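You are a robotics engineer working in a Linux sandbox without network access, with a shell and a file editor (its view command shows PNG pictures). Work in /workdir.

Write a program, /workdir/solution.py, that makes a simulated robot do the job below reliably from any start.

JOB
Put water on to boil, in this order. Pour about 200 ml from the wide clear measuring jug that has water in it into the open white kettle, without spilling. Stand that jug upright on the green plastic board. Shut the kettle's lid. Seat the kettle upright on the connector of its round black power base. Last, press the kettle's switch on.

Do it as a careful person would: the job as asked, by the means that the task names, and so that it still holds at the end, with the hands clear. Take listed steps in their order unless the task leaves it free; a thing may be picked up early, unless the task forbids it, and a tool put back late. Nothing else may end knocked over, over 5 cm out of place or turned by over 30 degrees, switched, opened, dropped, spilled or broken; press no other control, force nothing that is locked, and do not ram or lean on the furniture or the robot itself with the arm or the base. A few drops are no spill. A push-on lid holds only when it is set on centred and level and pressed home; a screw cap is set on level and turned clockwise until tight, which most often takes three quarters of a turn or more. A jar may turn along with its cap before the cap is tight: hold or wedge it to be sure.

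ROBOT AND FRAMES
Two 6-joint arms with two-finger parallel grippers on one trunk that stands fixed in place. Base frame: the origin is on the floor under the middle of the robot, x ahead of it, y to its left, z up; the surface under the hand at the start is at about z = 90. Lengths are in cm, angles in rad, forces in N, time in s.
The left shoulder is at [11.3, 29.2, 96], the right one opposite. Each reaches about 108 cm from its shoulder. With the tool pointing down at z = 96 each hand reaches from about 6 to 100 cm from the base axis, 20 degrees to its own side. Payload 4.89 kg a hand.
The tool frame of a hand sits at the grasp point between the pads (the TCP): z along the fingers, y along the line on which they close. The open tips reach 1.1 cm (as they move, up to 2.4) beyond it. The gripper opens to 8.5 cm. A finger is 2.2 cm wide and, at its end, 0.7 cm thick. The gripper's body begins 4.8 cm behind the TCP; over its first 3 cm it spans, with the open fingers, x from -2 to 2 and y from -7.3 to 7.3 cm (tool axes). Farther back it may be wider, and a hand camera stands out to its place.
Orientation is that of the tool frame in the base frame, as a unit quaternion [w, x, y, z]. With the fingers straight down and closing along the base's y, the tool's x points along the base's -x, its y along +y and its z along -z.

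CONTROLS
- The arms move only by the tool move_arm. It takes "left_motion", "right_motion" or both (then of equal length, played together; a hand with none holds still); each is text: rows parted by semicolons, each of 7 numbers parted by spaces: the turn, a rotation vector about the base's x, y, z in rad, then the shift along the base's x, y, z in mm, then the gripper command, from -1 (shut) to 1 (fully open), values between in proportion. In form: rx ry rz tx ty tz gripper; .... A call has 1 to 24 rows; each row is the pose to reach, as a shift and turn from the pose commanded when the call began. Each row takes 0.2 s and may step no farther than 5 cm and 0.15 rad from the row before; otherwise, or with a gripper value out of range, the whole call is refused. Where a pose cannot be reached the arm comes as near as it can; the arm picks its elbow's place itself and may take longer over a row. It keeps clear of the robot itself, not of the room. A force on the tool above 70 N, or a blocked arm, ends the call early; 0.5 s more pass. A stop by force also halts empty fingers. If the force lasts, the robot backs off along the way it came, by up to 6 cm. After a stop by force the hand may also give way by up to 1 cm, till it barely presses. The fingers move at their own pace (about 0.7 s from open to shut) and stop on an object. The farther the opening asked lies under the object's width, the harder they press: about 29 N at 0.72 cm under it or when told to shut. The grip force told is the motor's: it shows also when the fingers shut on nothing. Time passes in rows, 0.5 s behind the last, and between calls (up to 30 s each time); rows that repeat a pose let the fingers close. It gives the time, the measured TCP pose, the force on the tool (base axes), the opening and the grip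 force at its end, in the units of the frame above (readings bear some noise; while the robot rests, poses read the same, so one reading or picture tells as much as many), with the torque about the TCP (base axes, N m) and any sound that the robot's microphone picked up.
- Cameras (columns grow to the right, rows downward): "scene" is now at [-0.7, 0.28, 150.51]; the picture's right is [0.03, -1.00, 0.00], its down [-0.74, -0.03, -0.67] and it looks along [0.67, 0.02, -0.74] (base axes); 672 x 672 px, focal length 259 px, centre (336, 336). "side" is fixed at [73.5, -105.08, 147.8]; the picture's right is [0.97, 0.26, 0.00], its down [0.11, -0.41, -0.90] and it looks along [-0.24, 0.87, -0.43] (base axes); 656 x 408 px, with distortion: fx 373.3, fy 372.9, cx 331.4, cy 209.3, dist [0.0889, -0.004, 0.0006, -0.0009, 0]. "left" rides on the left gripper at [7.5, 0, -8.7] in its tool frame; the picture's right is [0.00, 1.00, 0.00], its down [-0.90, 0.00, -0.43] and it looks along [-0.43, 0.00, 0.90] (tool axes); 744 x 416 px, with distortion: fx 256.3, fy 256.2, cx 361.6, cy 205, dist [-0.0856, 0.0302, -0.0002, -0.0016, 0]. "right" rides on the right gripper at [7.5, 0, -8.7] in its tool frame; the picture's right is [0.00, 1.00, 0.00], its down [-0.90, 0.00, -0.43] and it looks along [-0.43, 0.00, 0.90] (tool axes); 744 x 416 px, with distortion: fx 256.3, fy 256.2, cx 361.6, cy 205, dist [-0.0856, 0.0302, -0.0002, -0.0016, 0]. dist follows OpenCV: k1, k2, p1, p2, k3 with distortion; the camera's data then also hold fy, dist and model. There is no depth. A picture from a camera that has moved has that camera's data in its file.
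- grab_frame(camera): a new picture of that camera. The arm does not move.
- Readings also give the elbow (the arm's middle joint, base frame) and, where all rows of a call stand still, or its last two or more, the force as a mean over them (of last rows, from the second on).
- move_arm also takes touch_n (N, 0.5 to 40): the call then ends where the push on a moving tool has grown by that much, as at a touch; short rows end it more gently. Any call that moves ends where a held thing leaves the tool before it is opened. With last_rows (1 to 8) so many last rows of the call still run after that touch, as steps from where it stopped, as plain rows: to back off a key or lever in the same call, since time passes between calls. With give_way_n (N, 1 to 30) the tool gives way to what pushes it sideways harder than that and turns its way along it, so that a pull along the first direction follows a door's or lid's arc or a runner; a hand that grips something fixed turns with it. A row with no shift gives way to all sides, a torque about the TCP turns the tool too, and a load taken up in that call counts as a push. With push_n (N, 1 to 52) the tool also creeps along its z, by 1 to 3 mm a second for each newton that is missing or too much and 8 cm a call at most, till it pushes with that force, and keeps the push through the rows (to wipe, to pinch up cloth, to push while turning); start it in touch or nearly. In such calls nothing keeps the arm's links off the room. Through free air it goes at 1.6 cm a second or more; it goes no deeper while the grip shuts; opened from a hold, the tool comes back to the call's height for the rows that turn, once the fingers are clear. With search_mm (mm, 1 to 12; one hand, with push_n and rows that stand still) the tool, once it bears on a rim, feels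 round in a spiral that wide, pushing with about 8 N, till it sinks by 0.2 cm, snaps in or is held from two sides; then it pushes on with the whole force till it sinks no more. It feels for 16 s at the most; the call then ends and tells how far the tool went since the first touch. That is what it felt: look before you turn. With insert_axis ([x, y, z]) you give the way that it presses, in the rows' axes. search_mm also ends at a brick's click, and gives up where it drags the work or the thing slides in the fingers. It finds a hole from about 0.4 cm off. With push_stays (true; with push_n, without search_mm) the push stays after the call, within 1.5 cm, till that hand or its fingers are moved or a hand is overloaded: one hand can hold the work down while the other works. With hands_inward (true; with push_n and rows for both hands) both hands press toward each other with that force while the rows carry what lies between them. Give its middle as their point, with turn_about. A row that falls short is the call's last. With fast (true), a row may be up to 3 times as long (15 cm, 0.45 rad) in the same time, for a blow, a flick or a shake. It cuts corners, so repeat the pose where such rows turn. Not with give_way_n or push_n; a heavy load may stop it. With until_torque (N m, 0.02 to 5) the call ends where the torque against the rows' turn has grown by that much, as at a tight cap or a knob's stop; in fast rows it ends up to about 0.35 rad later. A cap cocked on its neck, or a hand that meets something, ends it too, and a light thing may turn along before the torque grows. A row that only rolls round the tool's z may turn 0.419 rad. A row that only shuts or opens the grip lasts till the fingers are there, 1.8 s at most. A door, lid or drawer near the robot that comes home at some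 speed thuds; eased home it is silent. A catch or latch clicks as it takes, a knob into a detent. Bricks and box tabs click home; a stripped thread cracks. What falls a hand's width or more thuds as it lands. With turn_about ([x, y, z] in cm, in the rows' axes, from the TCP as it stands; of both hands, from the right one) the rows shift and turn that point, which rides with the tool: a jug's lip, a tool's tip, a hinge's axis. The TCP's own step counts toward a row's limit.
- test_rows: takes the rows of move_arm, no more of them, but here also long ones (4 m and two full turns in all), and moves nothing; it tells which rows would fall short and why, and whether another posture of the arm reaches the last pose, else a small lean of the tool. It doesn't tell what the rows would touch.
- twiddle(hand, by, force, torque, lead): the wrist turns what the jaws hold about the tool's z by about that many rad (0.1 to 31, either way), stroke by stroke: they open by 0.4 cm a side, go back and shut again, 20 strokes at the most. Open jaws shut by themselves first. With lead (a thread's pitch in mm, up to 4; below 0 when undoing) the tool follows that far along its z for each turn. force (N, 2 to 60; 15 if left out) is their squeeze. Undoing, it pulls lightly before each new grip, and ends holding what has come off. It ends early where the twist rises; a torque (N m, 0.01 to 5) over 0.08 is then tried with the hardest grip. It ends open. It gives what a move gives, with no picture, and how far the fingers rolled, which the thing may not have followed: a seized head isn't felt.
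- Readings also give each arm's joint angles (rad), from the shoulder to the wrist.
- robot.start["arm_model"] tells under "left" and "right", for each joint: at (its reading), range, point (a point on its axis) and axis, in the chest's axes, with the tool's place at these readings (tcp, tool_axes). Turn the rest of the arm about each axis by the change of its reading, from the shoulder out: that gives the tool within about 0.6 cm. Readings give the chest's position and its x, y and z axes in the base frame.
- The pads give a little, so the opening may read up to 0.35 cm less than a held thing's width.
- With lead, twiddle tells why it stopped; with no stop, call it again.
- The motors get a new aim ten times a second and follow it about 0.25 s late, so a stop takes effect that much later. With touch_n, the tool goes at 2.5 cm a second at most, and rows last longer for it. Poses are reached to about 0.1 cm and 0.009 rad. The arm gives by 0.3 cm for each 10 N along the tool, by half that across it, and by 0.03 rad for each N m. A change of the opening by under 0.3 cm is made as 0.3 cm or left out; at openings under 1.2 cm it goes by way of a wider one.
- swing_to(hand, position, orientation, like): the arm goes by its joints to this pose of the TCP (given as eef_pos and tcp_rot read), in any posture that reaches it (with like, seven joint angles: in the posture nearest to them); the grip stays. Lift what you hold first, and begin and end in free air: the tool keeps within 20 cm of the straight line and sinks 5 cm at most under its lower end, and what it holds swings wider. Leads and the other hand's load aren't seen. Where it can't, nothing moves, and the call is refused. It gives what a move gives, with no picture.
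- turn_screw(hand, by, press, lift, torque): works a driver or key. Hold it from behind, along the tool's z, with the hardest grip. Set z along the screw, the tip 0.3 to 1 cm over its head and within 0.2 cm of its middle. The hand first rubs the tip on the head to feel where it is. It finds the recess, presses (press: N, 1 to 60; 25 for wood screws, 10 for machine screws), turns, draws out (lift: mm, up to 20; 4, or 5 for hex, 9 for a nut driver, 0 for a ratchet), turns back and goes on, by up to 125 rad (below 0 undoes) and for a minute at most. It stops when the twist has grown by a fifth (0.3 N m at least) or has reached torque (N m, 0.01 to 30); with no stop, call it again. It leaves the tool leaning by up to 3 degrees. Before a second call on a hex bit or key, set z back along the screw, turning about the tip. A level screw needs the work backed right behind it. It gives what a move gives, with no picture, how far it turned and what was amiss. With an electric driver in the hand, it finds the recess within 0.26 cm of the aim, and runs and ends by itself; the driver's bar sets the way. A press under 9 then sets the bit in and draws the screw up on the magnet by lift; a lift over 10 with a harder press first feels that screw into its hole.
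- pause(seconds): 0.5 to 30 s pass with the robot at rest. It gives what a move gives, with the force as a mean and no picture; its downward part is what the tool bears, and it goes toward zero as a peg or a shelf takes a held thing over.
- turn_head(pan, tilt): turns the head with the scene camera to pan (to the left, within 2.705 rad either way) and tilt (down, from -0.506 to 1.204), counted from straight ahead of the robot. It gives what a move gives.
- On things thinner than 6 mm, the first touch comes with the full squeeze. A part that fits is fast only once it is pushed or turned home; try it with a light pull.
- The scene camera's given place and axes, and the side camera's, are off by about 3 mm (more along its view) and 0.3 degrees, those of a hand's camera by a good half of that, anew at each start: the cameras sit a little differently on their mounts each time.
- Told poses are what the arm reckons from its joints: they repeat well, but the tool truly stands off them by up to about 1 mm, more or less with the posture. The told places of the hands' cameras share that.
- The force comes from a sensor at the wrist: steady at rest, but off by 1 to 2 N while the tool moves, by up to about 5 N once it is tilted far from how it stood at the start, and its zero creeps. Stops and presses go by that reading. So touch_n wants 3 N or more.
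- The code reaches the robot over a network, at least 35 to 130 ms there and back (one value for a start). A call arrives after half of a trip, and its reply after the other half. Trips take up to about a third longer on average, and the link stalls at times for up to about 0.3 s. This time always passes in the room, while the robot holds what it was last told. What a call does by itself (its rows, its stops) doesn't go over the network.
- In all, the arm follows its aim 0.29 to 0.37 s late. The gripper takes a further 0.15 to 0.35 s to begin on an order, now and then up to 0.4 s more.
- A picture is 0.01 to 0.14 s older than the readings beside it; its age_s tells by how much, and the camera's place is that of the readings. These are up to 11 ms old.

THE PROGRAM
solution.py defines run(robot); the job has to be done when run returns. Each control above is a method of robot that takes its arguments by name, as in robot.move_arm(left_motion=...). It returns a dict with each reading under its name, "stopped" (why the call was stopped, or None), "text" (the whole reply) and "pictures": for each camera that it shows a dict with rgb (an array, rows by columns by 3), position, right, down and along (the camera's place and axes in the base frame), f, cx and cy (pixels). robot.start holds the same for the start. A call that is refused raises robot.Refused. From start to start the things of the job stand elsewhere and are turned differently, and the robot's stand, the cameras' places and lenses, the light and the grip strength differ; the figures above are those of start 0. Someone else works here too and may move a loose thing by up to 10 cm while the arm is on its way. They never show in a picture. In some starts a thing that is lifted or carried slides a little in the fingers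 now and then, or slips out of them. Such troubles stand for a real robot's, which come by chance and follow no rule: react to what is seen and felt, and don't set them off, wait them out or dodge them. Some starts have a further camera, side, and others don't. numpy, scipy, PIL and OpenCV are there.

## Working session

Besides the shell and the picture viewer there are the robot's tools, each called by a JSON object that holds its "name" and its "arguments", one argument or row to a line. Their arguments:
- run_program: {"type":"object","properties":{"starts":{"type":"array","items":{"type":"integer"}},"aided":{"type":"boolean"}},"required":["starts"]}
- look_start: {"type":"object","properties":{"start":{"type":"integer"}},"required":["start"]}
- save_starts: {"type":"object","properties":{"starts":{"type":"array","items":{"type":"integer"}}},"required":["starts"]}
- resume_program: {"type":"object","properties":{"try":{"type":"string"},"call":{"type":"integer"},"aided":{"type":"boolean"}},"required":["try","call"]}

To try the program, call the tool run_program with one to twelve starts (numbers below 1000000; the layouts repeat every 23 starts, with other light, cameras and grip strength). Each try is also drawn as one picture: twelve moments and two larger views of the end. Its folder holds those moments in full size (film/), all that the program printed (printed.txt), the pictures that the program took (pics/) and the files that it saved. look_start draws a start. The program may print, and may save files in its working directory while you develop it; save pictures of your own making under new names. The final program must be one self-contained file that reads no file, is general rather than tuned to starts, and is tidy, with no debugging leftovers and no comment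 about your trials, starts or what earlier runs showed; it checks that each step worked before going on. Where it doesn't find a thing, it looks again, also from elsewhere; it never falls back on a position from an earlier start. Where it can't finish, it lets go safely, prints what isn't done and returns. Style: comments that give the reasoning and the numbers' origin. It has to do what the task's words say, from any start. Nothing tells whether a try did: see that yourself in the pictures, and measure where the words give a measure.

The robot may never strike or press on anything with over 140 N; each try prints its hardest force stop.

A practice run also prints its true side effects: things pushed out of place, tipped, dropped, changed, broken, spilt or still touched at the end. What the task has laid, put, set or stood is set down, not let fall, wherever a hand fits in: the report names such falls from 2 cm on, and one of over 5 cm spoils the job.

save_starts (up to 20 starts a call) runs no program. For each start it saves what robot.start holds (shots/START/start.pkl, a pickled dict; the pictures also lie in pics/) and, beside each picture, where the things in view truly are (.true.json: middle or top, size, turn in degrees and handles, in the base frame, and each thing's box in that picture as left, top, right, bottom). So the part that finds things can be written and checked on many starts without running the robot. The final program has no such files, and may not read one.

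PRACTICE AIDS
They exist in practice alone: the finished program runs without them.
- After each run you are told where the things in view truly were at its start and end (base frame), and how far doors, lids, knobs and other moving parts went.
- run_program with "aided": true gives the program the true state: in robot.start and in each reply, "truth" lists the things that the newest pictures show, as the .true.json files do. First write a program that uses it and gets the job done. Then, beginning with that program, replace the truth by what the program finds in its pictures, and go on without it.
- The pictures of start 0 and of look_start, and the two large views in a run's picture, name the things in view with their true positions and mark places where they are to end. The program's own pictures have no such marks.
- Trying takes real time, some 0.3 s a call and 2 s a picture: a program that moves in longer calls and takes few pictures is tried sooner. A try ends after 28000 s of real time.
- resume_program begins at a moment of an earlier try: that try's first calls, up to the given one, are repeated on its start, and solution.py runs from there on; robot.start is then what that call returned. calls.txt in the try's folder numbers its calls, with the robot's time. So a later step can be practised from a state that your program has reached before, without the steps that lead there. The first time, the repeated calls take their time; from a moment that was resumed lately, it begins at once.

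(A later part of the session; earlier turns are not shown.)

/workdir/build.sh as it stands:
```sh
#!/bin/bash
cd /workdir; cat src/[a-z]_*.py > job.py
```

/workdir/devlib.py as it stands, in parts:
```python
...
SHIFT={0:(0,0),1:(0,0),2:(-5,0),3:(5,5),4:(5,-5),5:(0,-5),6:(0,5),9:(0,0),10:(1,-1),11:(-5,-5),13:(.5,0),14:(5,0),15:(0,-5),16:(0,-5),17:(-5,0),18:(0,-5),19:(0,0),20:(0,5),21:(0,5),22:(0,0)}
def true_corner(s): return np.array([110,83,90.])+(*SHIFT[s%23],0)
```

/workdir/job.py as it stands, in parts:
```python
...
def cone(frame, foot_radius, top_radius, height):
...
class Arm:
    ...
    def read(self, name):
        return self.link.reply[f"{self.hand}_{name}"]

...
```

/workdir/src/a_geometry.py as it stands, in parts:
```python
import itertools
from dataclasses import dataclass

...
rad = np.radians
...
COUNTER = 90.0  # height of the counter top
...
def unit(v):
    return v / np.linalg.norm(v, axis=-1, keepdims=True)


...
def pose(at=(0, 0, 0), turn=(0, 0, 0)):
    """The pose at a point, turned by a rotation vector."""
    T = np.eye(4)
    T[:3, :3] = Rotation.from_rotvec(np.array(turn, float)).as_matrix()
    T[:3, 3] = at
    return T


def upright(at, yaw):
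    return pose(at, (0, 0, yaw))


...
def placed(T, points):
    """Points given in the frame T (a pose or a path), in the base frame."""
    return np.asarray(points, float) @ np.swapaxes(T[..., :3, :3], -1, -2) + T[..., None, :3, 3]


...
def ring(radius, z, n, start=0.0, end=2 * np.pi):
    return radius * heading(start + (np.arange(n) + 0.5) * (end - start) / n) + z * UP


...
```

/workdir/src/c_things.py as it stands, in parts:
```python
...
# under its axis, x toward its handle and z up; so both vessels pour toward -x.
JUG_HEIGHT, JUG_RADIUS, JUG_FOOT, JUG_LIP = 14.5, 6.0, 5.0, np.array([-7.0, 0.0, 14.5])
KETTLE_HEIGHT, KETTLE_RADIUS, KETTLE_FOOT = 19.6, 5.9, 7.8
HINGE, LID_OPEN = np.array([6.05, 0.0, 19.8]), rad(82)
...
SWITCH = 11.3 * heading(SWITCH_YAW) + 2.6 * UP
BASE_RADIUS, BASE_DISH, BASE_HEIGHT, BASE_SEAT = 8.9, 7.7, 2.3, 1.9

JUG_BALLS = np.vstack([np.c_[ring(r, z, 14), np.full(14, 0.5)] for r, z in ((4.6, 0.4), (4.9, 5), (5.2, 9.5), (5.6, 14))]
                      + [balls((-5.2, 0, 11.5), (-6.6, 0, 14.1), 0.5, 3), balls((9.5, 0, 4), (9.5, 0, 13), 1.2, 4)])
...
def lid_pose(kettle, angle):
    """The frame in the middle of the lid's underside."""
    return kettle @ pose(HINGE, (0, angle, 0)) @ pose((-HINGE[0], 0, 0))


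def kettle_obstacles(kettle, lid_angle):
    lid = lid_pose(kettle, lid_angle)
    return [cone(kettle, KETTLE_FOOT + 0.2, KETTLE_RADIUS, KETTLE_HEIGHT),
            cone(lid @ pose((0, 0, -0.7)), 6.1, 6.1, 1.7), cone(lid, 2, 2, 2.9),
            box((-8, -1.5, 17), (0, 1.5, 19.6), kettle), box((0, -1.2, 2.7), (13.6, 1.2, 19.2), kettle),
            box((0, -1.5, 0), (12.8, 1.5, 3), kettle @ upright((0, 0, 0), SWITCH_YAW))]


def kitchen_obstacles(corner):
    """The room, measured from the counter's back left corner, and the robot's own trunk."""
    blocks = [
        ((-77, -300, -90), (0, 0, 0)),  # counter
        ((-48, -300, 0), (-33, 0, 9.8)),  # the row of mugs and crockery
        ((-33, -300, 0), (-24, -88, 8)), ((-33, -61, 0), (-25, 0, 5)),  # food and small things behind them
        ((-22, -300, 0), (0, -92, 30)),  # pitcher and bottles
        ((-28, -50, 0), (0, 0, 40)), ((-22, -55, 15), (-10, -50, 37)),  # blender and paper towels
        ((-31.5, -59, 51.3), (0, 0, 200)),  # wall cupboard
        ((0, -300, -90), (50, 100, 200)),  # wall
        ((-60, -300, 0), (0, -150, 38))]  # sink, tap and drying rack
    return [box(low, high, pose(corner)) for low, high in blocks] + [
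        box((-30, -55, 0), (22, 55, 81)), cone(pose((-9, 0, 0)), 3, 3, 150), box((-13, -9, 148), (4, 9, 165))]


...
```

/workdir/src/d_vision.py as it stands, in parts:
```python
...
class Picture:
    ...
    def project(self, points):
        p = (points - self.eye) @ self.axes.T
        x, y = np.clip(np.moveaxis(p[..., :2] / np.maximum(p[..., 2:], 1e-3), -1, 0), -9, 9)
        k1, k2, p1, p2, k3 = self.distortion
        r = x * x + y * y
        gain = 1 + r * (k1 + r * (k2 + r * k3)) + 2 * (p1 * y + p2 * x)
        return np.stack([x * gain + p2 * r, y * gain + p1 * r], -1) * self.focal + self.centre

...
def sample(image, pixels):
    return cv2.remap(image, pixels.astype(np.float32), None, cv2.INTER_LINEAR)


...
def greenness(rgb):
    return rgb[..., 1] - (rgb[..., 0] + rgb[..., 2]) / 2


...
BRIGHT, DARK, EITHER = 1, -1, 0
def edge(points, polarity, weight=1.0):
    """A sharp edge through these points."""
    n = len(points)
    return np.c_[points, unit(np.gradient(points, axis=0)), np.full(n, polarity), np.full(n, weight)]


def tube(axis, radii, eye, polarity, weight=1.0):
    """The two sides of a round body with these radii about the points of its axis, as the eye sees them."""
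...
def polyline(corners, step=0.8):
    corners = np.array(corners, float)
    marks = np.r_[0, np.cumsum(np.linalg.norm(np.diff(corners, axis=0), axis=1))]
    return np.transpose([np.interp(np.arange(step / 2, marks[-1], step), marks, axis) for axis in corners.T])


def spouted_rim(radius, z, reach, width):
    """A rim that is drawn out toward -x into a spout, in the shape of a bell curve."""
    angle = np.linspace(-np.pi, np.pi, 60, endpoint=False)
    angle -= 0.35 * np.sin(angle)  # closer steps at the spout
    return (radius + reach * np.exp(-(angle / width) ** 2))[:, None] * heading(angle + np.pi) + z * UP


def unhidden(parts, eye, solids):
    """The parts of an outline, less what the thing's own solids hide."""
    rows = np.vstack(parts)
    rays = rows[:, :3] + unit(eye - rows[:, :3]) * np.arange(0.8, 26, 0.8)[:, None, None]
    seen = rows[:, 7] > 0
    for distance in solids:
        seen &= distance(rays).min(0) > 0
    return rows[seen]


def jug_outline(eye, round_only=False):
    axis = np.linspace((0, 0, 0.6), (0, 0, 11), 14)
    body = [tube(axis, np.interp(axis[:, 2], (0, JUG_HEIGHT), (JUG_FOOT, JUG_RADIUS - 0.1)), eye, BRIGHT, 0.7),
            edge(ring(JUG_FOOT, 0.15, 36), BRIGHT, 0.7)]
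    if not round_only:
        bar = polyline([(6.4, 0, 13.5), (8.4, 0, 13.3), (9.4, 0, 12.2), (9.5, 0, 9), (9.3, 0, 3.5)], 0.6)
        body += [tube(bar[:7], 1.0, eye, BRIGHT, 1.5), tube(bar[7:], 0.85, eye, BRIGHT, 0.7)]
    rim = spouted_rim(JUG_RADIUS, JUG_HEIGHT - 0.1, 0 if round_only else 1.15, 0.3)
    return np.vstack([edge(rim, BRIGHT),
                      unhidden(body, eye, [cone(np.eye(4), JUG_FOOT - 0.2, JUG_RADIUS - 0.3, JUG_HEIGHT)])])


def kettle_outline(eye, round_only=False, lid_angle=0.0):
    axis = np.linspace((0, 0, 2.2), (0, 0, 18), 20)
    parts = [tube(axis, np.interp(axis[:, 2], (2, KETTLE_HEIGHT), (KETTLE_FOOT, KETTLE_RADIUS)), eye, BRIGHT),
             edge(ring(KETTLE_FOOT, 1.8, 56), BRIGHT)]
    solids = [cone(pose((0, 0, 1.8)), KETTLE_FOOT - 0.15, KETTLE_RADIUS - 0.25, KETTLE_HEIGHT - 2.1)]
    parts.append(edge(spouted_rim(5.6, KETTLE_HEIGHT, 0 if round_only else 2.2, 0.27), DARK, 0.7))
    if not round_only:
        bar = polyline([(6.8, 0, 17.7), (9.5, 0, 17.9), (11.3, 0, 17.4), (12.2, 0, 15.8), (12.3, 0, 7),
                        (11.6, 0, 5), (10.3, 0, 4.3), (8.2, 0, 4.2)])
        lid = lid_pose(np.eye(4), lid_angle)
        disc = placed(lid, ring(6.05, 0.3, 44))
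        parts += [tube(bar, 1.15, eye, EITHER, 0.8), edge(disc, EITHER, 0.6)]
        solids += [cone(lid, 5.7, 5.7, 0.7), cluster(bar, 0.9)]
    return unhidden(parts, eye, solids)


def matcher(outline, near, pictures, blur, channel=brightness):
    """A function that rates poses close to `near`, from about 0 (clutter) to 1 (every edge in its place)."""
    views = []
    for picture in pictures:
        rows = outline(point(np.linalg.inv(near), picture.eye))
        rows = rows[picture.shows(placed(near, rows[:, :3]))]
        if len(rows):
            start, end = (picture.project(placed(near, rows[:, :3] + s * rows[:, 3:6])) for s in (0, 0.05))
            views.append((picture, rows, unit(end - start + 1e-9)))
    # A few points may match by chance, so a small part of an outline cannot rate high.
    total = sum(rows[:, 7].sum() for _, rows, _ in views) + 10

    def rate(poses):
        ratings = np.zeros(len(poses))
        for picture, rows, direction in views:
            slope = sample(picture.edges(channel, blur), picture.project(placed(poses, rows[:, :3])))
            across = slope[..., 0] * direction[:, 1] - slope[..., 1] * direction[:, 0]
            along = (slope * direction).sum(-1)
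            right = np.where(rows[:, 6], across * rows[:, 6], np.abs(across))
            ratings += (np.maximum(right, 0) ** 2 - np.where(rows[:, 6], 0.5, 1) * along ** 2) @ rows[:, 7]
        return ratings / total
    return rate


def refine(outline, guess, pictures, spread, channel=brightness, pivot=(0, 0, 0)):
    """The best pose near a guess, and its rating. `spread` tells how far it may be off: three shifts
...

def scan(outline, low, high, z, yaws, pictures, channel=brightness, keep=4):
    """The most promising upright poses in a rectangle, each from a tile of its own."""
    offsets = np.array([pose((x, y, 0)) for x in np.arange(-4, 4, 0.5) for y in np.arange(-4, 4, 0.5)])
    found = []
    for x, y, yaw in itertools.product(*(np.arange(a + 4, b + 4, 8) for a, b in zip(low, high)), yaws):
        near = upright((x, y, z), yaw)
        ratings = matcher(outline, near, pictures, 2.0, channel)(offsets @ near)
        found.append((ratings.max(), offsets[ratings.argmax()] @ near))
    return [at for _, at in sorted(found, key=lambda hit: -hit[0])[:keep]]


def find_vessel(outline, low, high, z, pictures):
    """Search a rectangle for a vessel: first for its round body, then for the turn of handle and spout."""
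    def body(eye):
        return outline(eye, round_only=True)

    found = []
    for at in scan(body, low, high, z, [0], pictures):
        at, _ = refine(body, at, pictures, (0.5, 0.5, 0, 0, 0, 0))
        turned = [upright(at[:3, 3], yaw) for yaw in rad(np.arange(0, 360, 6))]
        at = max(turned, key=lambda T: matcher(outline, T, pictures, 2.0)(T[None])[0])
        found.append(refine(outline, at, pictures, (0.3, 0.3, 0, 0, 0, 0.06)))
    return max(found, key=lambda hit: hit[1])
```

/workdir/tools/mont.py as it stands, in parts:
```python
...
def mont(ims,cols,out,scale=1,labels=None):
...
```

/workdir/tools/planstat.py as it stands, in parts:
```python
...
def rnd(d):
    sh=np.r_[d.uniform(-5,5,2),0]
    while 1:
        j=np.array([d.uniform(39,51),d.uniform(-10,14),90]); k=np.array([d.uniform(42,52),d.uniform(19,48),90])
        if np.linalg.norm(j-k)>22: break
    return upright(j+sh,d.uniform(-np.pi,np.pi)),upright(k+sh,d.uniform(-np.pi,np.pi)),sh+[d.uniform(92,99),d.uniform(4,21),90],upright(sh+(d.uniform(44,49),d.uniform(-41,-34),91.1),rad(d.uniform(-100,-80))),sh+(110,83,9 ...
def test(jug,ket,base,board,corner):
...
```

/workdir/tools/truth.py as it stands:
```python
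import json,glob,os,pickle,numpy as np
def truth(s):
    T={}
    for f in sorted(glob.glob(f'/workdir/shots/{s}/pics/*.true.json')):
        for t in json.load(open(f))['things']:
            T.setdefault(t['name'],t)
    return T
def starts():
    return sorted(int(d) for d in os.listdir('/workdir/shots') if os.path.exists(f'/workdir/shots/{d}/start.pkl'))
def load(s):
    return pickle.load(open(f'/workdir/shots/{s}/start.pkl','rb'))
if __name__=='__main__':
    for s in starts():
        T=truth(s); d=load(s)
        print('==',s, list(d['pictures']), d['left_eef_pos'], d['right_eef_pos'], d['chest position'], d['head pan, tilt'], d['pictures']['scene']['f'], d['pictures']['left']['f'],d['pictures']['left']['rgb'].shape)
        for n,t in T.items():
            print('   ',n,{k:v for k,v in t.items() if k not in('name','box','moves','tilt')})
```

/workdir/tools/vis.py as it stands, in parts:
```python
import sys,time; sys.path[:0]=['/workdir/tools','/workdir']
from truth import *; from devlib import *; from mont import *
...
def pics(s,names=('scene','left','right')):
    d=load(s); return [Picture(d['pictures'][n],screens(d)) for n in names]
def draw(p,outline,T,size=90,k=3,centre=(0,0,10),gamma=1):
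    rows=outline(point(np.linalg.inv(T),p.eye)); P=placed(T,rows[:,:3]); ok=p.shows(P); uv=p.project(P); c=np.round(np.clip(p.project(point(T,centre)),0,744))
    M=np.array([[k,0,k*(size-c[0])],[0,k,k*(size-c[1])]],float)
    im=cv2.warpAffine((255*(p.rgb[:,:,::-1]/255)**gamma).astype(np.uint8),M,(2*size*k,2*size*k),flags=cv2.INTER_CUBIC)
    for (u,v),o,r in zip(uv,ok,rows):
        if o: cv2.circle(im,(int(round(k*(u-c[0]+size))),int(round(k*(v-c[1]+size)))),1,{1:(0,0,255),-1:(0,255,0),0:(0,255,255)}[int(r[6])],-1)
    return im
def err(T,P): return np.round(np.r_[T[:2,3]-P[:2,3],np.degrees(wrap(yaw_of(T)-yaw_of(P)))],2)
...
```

View /workdir/viz/m1.png

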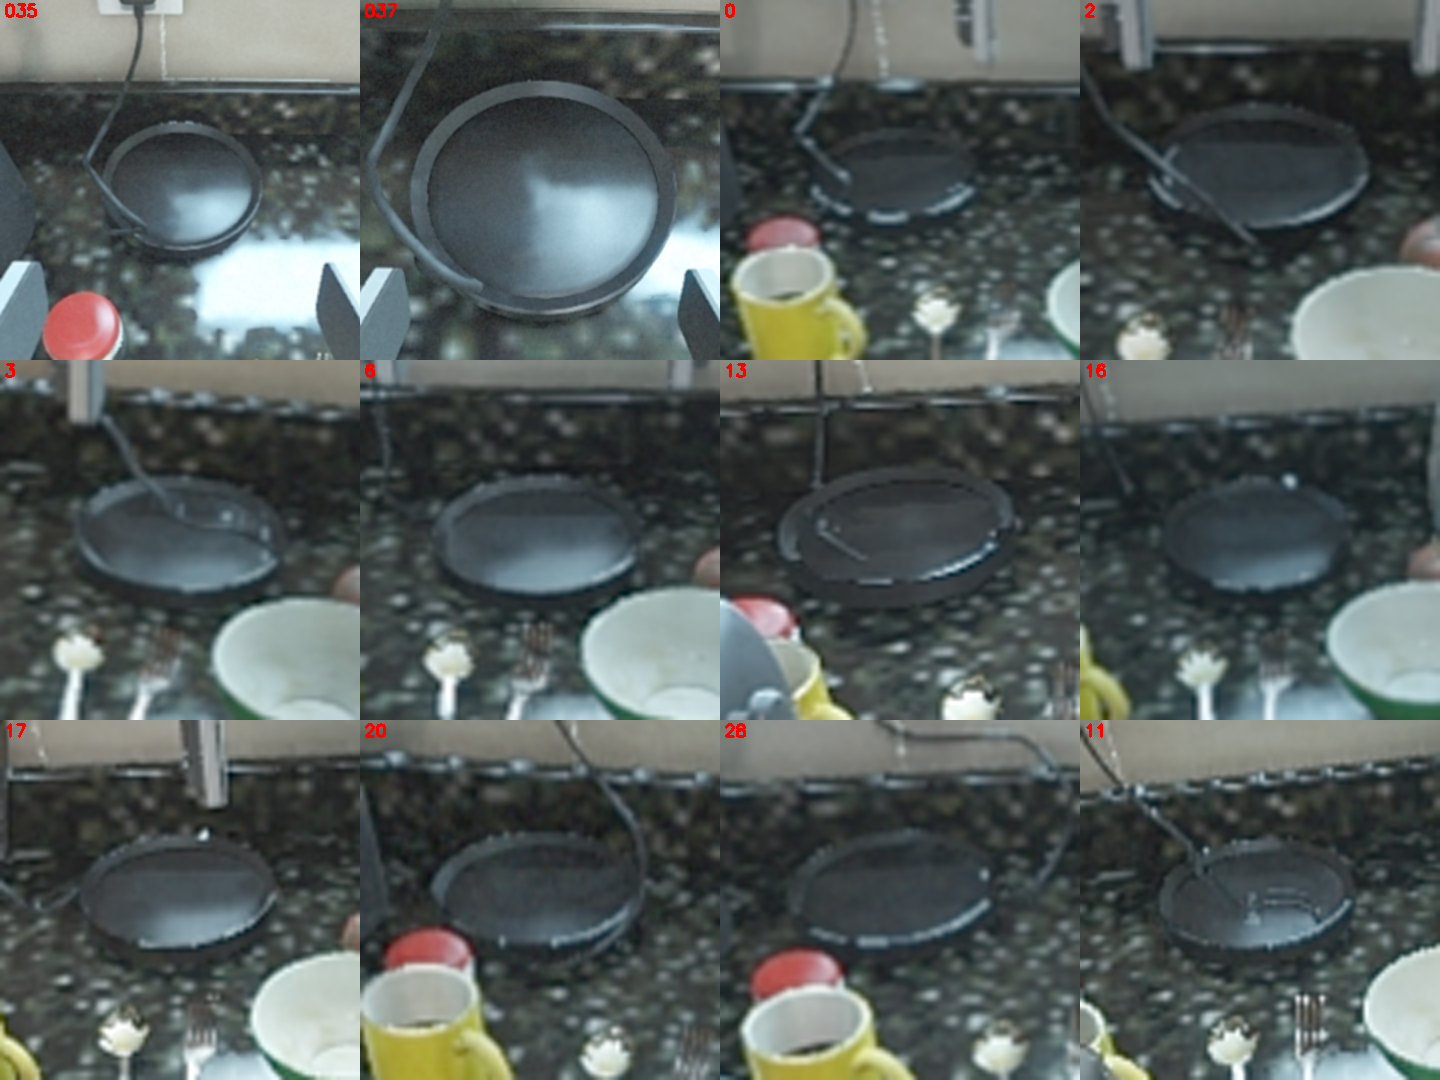

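```bash
cd /workdir && python3 - <<'E'
p='src/d_vision.py'; s=open(p).read()
a=s.index('def jug_outline'); b=s.index('def matcher')
s=s[:a]+'''def jug_outline(eye, round_only=False):
    axis = np.linspace((0, 0, 0.6), (0, 0, 11), 14)
    body = [tube(axis, np.interp(axis[:, 2], (0, JUG_HEIGHT), (JUG_FOOT, JUG_RADIUS - 0.06)), eye, BRIGHT, 0.7),
            edge(ring(JUG_FOOT, 0.15, 36), BRIGHT, 0.7)]
    if not round_only:
        # The handle is a strap, 2.3 cm wide and 1 cm thick, so its breadth depends on the view.
        bar = polyline([(6.3, 0, 13.65), (8.55, 0, 13.3), (9.6, 0, 11.9), (9.5, 0, 9), (9.3, 0, 3.5)], 0.6)
        facing = unit(np.cross(np.gradient(bar, axis=0), eye - bar))[:, 1]
        body.append(tube(bar, np.sqrt(0.25 + 1.07 * facing ** 2), eye, BRIGHT))
    rim = spouted_rim(JUG_RADIUS, JUG_HEIGHT, 0 if round_only else 1.2, 0.3)
    return np.vstack([edge(rim, BRIGHT),
                      unhidden(body, eye, [cone(np.eye(4), JUG_FOOT - 0.3, JUG_RADIUS - 0.4, JUG_HEIGHT)])])


def kettle_outline(eye, round_only=False, lid_angle=0.0):
    """The white wall ends 1.9 cm over the counter, on a black foot; the mouth is dark, lid or no lid."""
    axis = np.linspace((0, 0, 2.2), (0, 0, 18), 20)
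    parts = [tube(axis, np.interp(axis[:, 2], (2, KETTLE_HEIGHT), (KETTLE_FOOT, KETTLE_RADIUS)), eye, BRIGHT),
             edge(ring(KETTLE_FOOT - 0.1, 1.9, 56), BRIGHT),
             edge(spouted_rim(5.5, KETTLE_HEIGHT + 0.1, 0 if round_only else 2.0, 0.28), DARK, 0.7)]
    solids = [cone(pose((0, 0, 1.9)), KETTLE_FOOT - 0.4, KETTLE_RADIUS - 0.5, KETTLE_HEIGHT - 2.2)]
    if not round_only:
        bar = polyline([(6.8, 0, 17.95), (9.5, 0, 18), (11.3, 0, 17.4), (12.05, 0, 15.8), (12.5, 0, 7),
                        (11.65, 0, 5.15), (10.3, 0, 4.05), (8.2, 0, 4.05)])
        lid = lid_pose(np.eye(4), lid_angle)
        parts += [tube(bar, 1.1, eye, EITHER, 0.8), edge(placed(lid, ring(5.85, 0, 44)), EITHER, 0.6)]
        solids.append(cone(lid, 5.5, 5.5, 0.6))
    return unhidden(parts, eye, solids)


def base_outline(eye):
    """Black on dark stone: whether an edge is light or dark depends on what it mirrors."""
    foot = unhidden([edge(ring(BASE_RADIUS, 0.3, 48), EITHER, 0.5)], eye,
                    [cone(np.eye(4), BASE_RADIUS - 0.2, BASE_RADIUS - 0.2, BASE_HEIGHT)])
    return np.vstack([edge(ring(radius, BASE_HEIGHT, 56), EITHER) for radius in (BASE_RADIUS, BASE_DISH)] + [foot])


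def board_outline(eye):
    """Its frame lies in its top. The corners are rounded, and left out."""
    corners = np.array([(1, 1, 0), (-1, 1, 0), (-1, -1, 0), (1, -1, 0)]) * BOARD_SIZE / 2
    return np.vstack([edge(polyline([a, b], 1.0)[2:-2], BRIGHT) for a, b in zip(corners, np.roll(corners, -1, 0))])


def kitchen_outline(eye):
    """The top of the stone upstand, the counter's left and front edges, and the wall cupboard."""
    lines = [((-1, -140, 5), (-1, 0, 5), DARK), ((0, 0, 0), (-76, 0, 0), DARK), ((-76, 0, 0), (-76, -140, 0), EITHER),
             ((-30.6, 0, 51.8), (-30.6, -58, 51.8), EITHER), ((-30.6, -58, 51.8), (0, -58, 51.8), EITHER),
             ((-30.6, -58, 52), (-30.6, -58, 90), EITHER), ((0, -58, 52), (0, -58, 90), EITHER)]
    return np.vstack([edge(polyline([a, b], 1.5), polarity) for a, b, polarity in lines])


'''+s[b:]
s=s[:s.index('def find_vessel')]+'''def find_vessel(outline, low, high, z, pictures):
    """Search a rectangle for a vessel: first for its round body, then for the turn of handle and spout."""
    body = partial(outline, round_only=True)
    hits = [refine(body, at, pictures, (0.5, 0.5, 0, 0, 0, 0)) for at in scan(body, low, high, z, [0], pictures)]
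    at = max(hits, key=rating)[0]
    turned = [upright(at[:3, 3], yaw) for yaw in rad(np.arange(0, 360, 6))]
    at = max(turned, key=lambda T: matcher(outline, T, pictures, 2.0)(T[None])[0])
    return refine(outline, at, pictures, (0.3, 0.3, 0, 0, 0, 0.06))


def find_round(outline, low, high, pictures):
    """Search a rectangle of the counter for a thing whose turn is known or does not matter."""
    return max((refine(outline, at, pictures, (0.6, 0.6, 0, 0, 0, 0))
                for at in scan(outline, low, high, COUNTER, [0], pictures)), key=rating)


def find_board(low, high, pictures):
    """The board is near the greenest patch of its size in the first picture; its edges do the rest."""
    z = COUNTER + BOARD_SIZE[2]
    grid = np.stack(np.meshgrid(*map(np.arange, np.subtract(low, 15), np.add(high, 15)), z, indexing="ij"), -1)[:, :, 0]
    green = cv2.GaussianBlur(sample(greenness(pictures[0].rgb), pictures[0].project(grid)), (0, 0), 9)
    middle = grid[np.unravel_index(green.argmax(), green.shape)][:2]
    hits = scan(board_outline, middle - 4, middle + 4, z, rad(np.arange(0, 180, 5)), pictures, greenness, 2)
    return max((refine(board_outline, at, pictures, (0.7, 0.7, 0, 0, 0, 0.04), greenness) for at in hits), key=rating)


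'''
s=s.replace("def scan(","def rating(hit):\n    return hit[1]\n\n\ndef scan(").replace("found.append((ratings.max(), offsets[ratings.argmax()] @ near))","found.append((offsets[ratings.argmax()] @ near, ratings.max()))").replace("[at for _, at in sorted(found, key=lambda hit: -hit[0])[:keep]]","[at for at, _ in sorted(found, key=rating)[-keep:]]").replace("keep=4","keep=3")
s=s.replace("np.arange(0.8, 26, 0.8)","np.arange(0.8, 22, 0.8)")
open(p,'w').write(s)
p='src/c_things.py'; s=open(p).read()
s=s.replace("14.5, 6.0, 5.0, np.array([-7.0, 0.0, 14.5])","14.55, 6.07, 5.1, np.array([-7.1, 0.0, 14.5])").replace("19.6, 5.9, 7.8","19.6, 6.05, 7.95").replace("KETTLE_FOOT + 0.2, KETTLE_RADIUS","KETTLE_FOOT + 0.1, KETTLE_RADIUS")
s=s.replace("8.9, 7.7, 2.3, 1.9\n","8.9, 7.7, 2.3, 1.9\nBOARD_SIZE = np.array([38.0, 26.0, 1.1])\n").replace("((-22, -55, 15), (-10, -50, 37))","((-22, -53.7, 15), (-10, -50, 37))")
open(p,'w').write(s)
E
sed -i 's/^from dataclasses import dataclass/from dataclasses import dataclass\nfrom functools import partial/' src/a_geometry.py; ./build.sh
cat > tools/vis2.py <<'E'
from vis import *
ims=[];lab=[]
for s in (list(map(int,sys.argv[1:])) or starts()):
    P=pics(s); T=truth(s); t=time.time(); b=T['plastic board']
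    F,r=find_board((34,-55),(60,55),P); e=err(F,upright(b['centre'],rad(b['yaw']))); e[2]=(e[2]+90)%180-90
    C,rc=find_round(kitchen_outline,(98,71),(122,95),P[:1])
    B,rb=find_round(base_outline,(84,-10),(108,38),P[:1])
    print(s,'board',e,round(r,2),'corner',C[:2,3]-true_corner(s)[:2],round(rc,2),'base',B[:2,3]-T['kettle base']['centre'][:2],round(rb,2),round(time.time()-t,1),flush=True)
    ims.append(draw(P[0],kitchen_outline,pose(true_corner(s)),336,1,(-50,-80,-5),.7)); lab.append(s)
mont(ims[:4],2,'/workdir/viz/m1.png',1,lab)
E
cd tools; python3 vis2.py 0 2 3 4 6 9 14 17 21 25 28
```

```text
0 board [-0.21  0.02 -0.1 ] 0.5 corner [5.17 0.8 ] 0.2 base [9.6  3.72] 0.12 2.0
2 board [-0.23  0.02 -0.3 ] 0.45 corner [6.26 1.9 ] 0.21 base [14.64 -6.12] 0.15 2.0
3 board [ 0.2  -0.03  0.33] 0.41 corner [1.43 0.65] 0.19 base [-16.64 -12.17] 0.29 2.5
4 board [-0.23 -0.01  0.16] 0.44 corner [2.45 0.62] 0.23 base [-1.   0.6] 0.19 2.3
6 board [-0.1  -0.23  0.5 ] 0.48 corner [4.8  0.85] 0.21 base [-1.66  0.2 ] 0.17 3.6
9 board [ 0.08 -0.01  0.46] 0.46 corner [0.73 0.79] 0.22 base [-2.22 -0.47] 0.11 2.0
14 board [ 0.16  0.05 -0.23] 0.44 corner [0.55 0.65] 0.2 base [-21.36 -23.95] 0.3 2.5
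17 board [-0.09  0.32  0.07] 0.47 corner [5.85 1.8 ] 0.2 base [ 16.87 -10.85] 0.15 2.6
21 board [ 0.08  0.06 -0.03] 0.52 corner [1.8  1.03] 0.22 base [1.69 0.85] 0.16 2.7
25 board [-0.   -0.11 -0.04] 0.5 corner [5.97 0.51] 0.24 base [-1.03 -0.67] 0.12 2.5
28 board [-0.01  0.16  0.18] 0.51 corner [6.06 1.66] 0.24 base [2.14 1.01] 0.11 2.8
```

View /workdir/viz/m1.png

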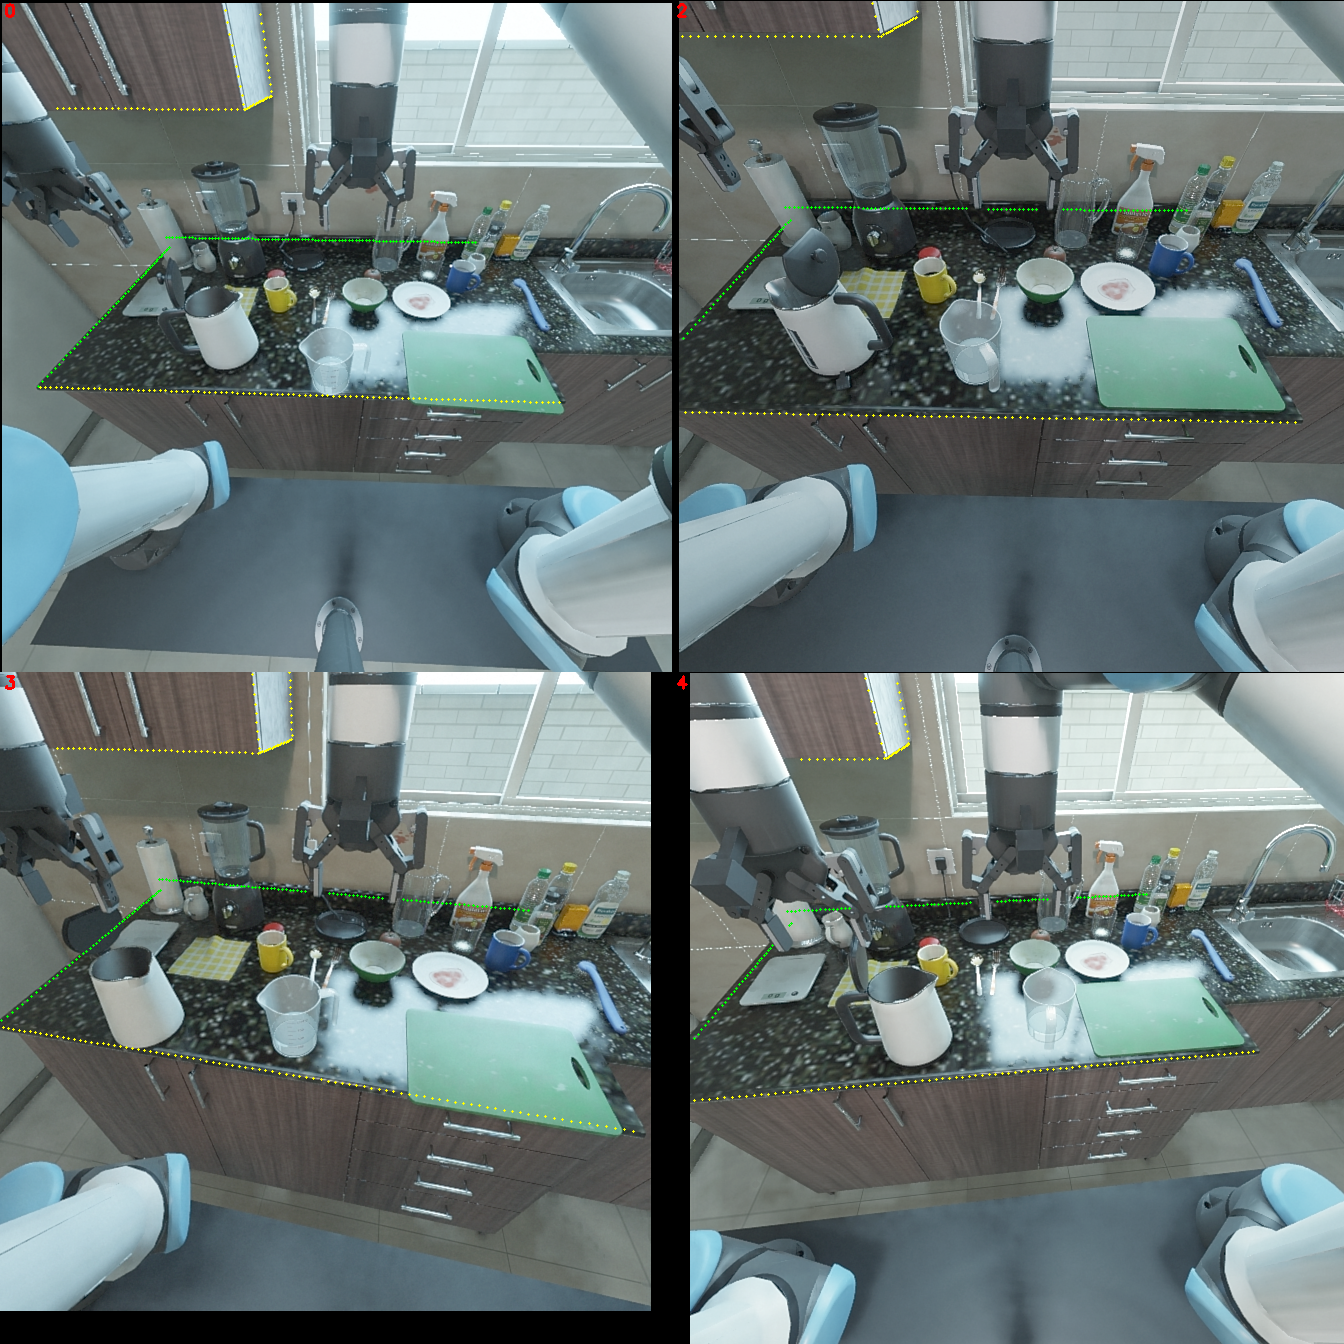

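```bash
cd /workdir/tools && cat > /tmp/c.py <<'E'
import sys; sys.path.insert(0,'/workdir/tools')
from vis import *
D=[(pics(s,['scene'])[0],pose(true_corner(s))) for s in starts()]
def prof(name,f,vals,pol):
    print(name,' '.join(f'{v:g}:{np.mean([matcher(lambda e: edge(polyline(f(v),1.5),pol),T,[p],1.0)(T[None])[0] for p,T in D]):.2f}' for v in vals))
prof('upstand',lambda v:[(-1,-140,v),(-1,0,v)],np.arange(4,10,.5),DARK)
prof('left',lambda v:[(0,v,0),(-76,v,0)],np.arange(-1,4,.5),DARK)
for pol in (1,-1): 
    prof(f'front{pol}',lambda v:[(v,0,0),(v,-140,0)],np.arange(-79,-73,.5),pol)
    prof(f'cupbot{pol}',lambda v:[(-30.6,0,v),(-30.6,-58,v)],np.arange(50,54,.5),pol)
    prof(f'cupside{pol}',lambda v:[(-30.6,-58,v),(0,-58,v)],np.arange(50,54,.5),pol)
    prof(f'cupv1{pol}',lambda v:[(-30.6,v,52),(-30.6,v,75)],np.arange(-60,-56,.5),pol)
    prof(f'cupv2{pol}',lambda v:[(0,v,52),(0,v,75)],np.arange(-60,-56,.5),pol)
E
python3 /tmp/c.py
```

```text
upstand 4:0.00 4.5:-0.01 5:0.01 5.5:0.04 6:0.08 6.5:0.06 7:0.09 7.5:0.20 8:0.17 8.5:0.07 9:0.08 9.5:0.13
left -1:0.00 -0.5:0.01 0:0.04 0.5:0.13 1:0.23 1.5:0.22 2:0.17 2.5:0.07 3:0.00 3.5:-0.01
front1 -79:-0.01 -78.5:0.01 -78:0.01 -77.5:0.01 -77:0.01 -76.5:0.01 -76:0.06 -75.5:0.14 -75:0.10 -74.5:0.03 -74:0.05 -73.5:0.08
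cupbot1 50:0.00 50.5:0.00 51:-0.00 51.5:0.02 52:0.03 52.5:-0.02 53:-0.03 53.5:-0.03
cupside1 50:-0.01 50.5:-0.01 51:-0.00 51.5:0.18 52:0.18 52.5:0.00 53:-0.04 53.5:-0.05
cupv11 -60:0.02 -59.5:0.02 -59:0.00 -58.5:0.02 -58:0.01 -57.5:0.00 -57:-0.00 -56.5:-0.00
cupv21 -60:-0.00 -59.5:-0.00 -59:0.02 -58.5:0.10 -58:0.17 -57.5:0.23 -57:0.20 -56.5:0.16
front-1 -79:-0.00 -78.5:-0.01 -78:-0.00 -77.5:0.00 -77:0.07 -76.5:0.16 -76:0.04 -75.5:0.01 -75:0.01 -74.5:0.10 -74:0.04 -73.5:0.00
cupbot-1 50:0.00 50.5:0.01 51:0.01 51.5:0.03 52:-0.01 52.5:-0.03 53:-0.03 53.5:-0.02
cupside-1 50:0.02 50.5:0.02 51:0.01 51.5:-0.00 52:-0.01 52.5:-0.03 53:-0.05 53.5:-0.05
cupv1-1 -60:-0.00 -59.5:0.00 -59:0.09 -58.5:0.07 -58:0.16 -57.5:0.10 -57:0.06 -56.5:0.06
cupv2-1 -60:0.14 -59.5:0.11 -59:0.04 -58.5:0.01 -58:-0.00 -57.5:-0.00 -57:-0.00 -56.5:-0.00
```

```bash
cd /workdir && python3 - <<'E'
p='src/d_vision.py'; s=open(p).read()
a=s.index('def kitchen_outline'); b=s.index('def matcher')
s=s[:a]+'''def kitchen_outline(eye):
    """The top of the stone upstand, the counter's left end, the gleam along its front, the cupboard's side."""
    lines = [((-1, -140, 7.7), (-1, -10, 7.7), DARK), ((-10, 0, 0), (-76, 0, 0), DARK),
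             ((-75.5, 0, 0), (-75.5, -100, 0), BRIGHT), ((-76.5, 0, 0), (-76.5, -100, 0), DARK),
             ((-30.6, -59.2, 51.8), (0, -59.2, 51.8), BRIGHT),
             ((-30.6, -59.2, 52), (-30.6, -59.2, 80), DARK), ((0, -58.7, 52), (0, -58.7, 80), BRIGHT)]
    return np.vstack([edge(polyline([a, b], 1.5), polarity) for a, b, polarity in lines])


'''+s[b:]
open(p,'w').write(s)
p='src/c_things.py'; s=open(p).read()
s=s.replace("(-24, -88, 8)","(-24, -89, 8)").replace("(-33, -61, 0)","(-33, -62, 0)").replace("(0, -92, 30)","(0, -93, 30)").replace("(-28, -50, 0)","(-28, -51, 0)").replace("(-22, -53.7, 15)","(-22, -55, 15)").replace("(-31.5, -59, 51.3)","(-31.5, -60, 51.3)")
open(p,'w').write(s)
E
sed -i 's/\[110,83,90.\]/[110,84.2,90.]/' devlib.py; sed -i 's/(110,83,90)/(110,84.2,90)/' tools/planstat.py; ./build.sh; cd tools; cat > /tmp/c.py <<'E'
import sys; sys.path.insert(0,'/workdir/tools')
from vis import *
for s in starts():
    C,rc=find_round(kitchen_outline,(98,72),(122,96),pics(s,['scene'])); print(s,C[:2,3]-true_corner(s)[:2],round(rc,2),end=' | ')
E
python3 /tmp/c.py
```

```text
0 [-0.11 -0.61] 0.33 | 1 [-0.04  0.64] 0.36 | 2 [0.73 0.91] 0.3 | 3 [-0.33 -0.08] 0.28 | 4 [0.12 0.5 ] 0.3 | 6 [-0.6 -0. ] 0.34 | 9 [ 0.05 -0.03] 0.36 | 10 [-0.36  0.9 ] 0.3 | 11 [-0.18 -0.08] 0.31 | 13 [ 0.01 -0.02] 0.29 | 14 [-0.07 -0.3 ] 0.31 | 15 [-0.52 -0.21] 0.33 | 16 [-0.06 -0.14] 0.33 | 17 [0.56 0.08] 0.27 | 18 [-0.12 -0.18] 0.3 | 19 [ 0.06 -0.14] 0.32 | 20 [0.27 0.56] 0.31 | 21 [ 0.02 -0.19] 0.31 | 22 [-0.19  0.47] 0.3 | 23 [-0.24  0.37] 0.38 | 24 [-0.37  0.14] 0.36 | 25 [ 0.47 -0.51] 0.32 | 26 [-0.14  0.03] 0.25 | 27 [-0.21  0.42] 0.27 | 28 [0.29 0.27] 0.32 | 29 [ 0.21 -0.05] 0.33 | 32 [-0.15  0.4 ] 0.36 | 33 [-1.01  1.02] 0.38 | 34 [-0.09 -1.26] 0.28 | 36 [-0.26 -0.26]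 0.3 | 37 [0.36 0.01] 0.29 | 38 [-0.14  0.01] 0.36 | 39 [-0.2   0.19] 0.32 | 
```

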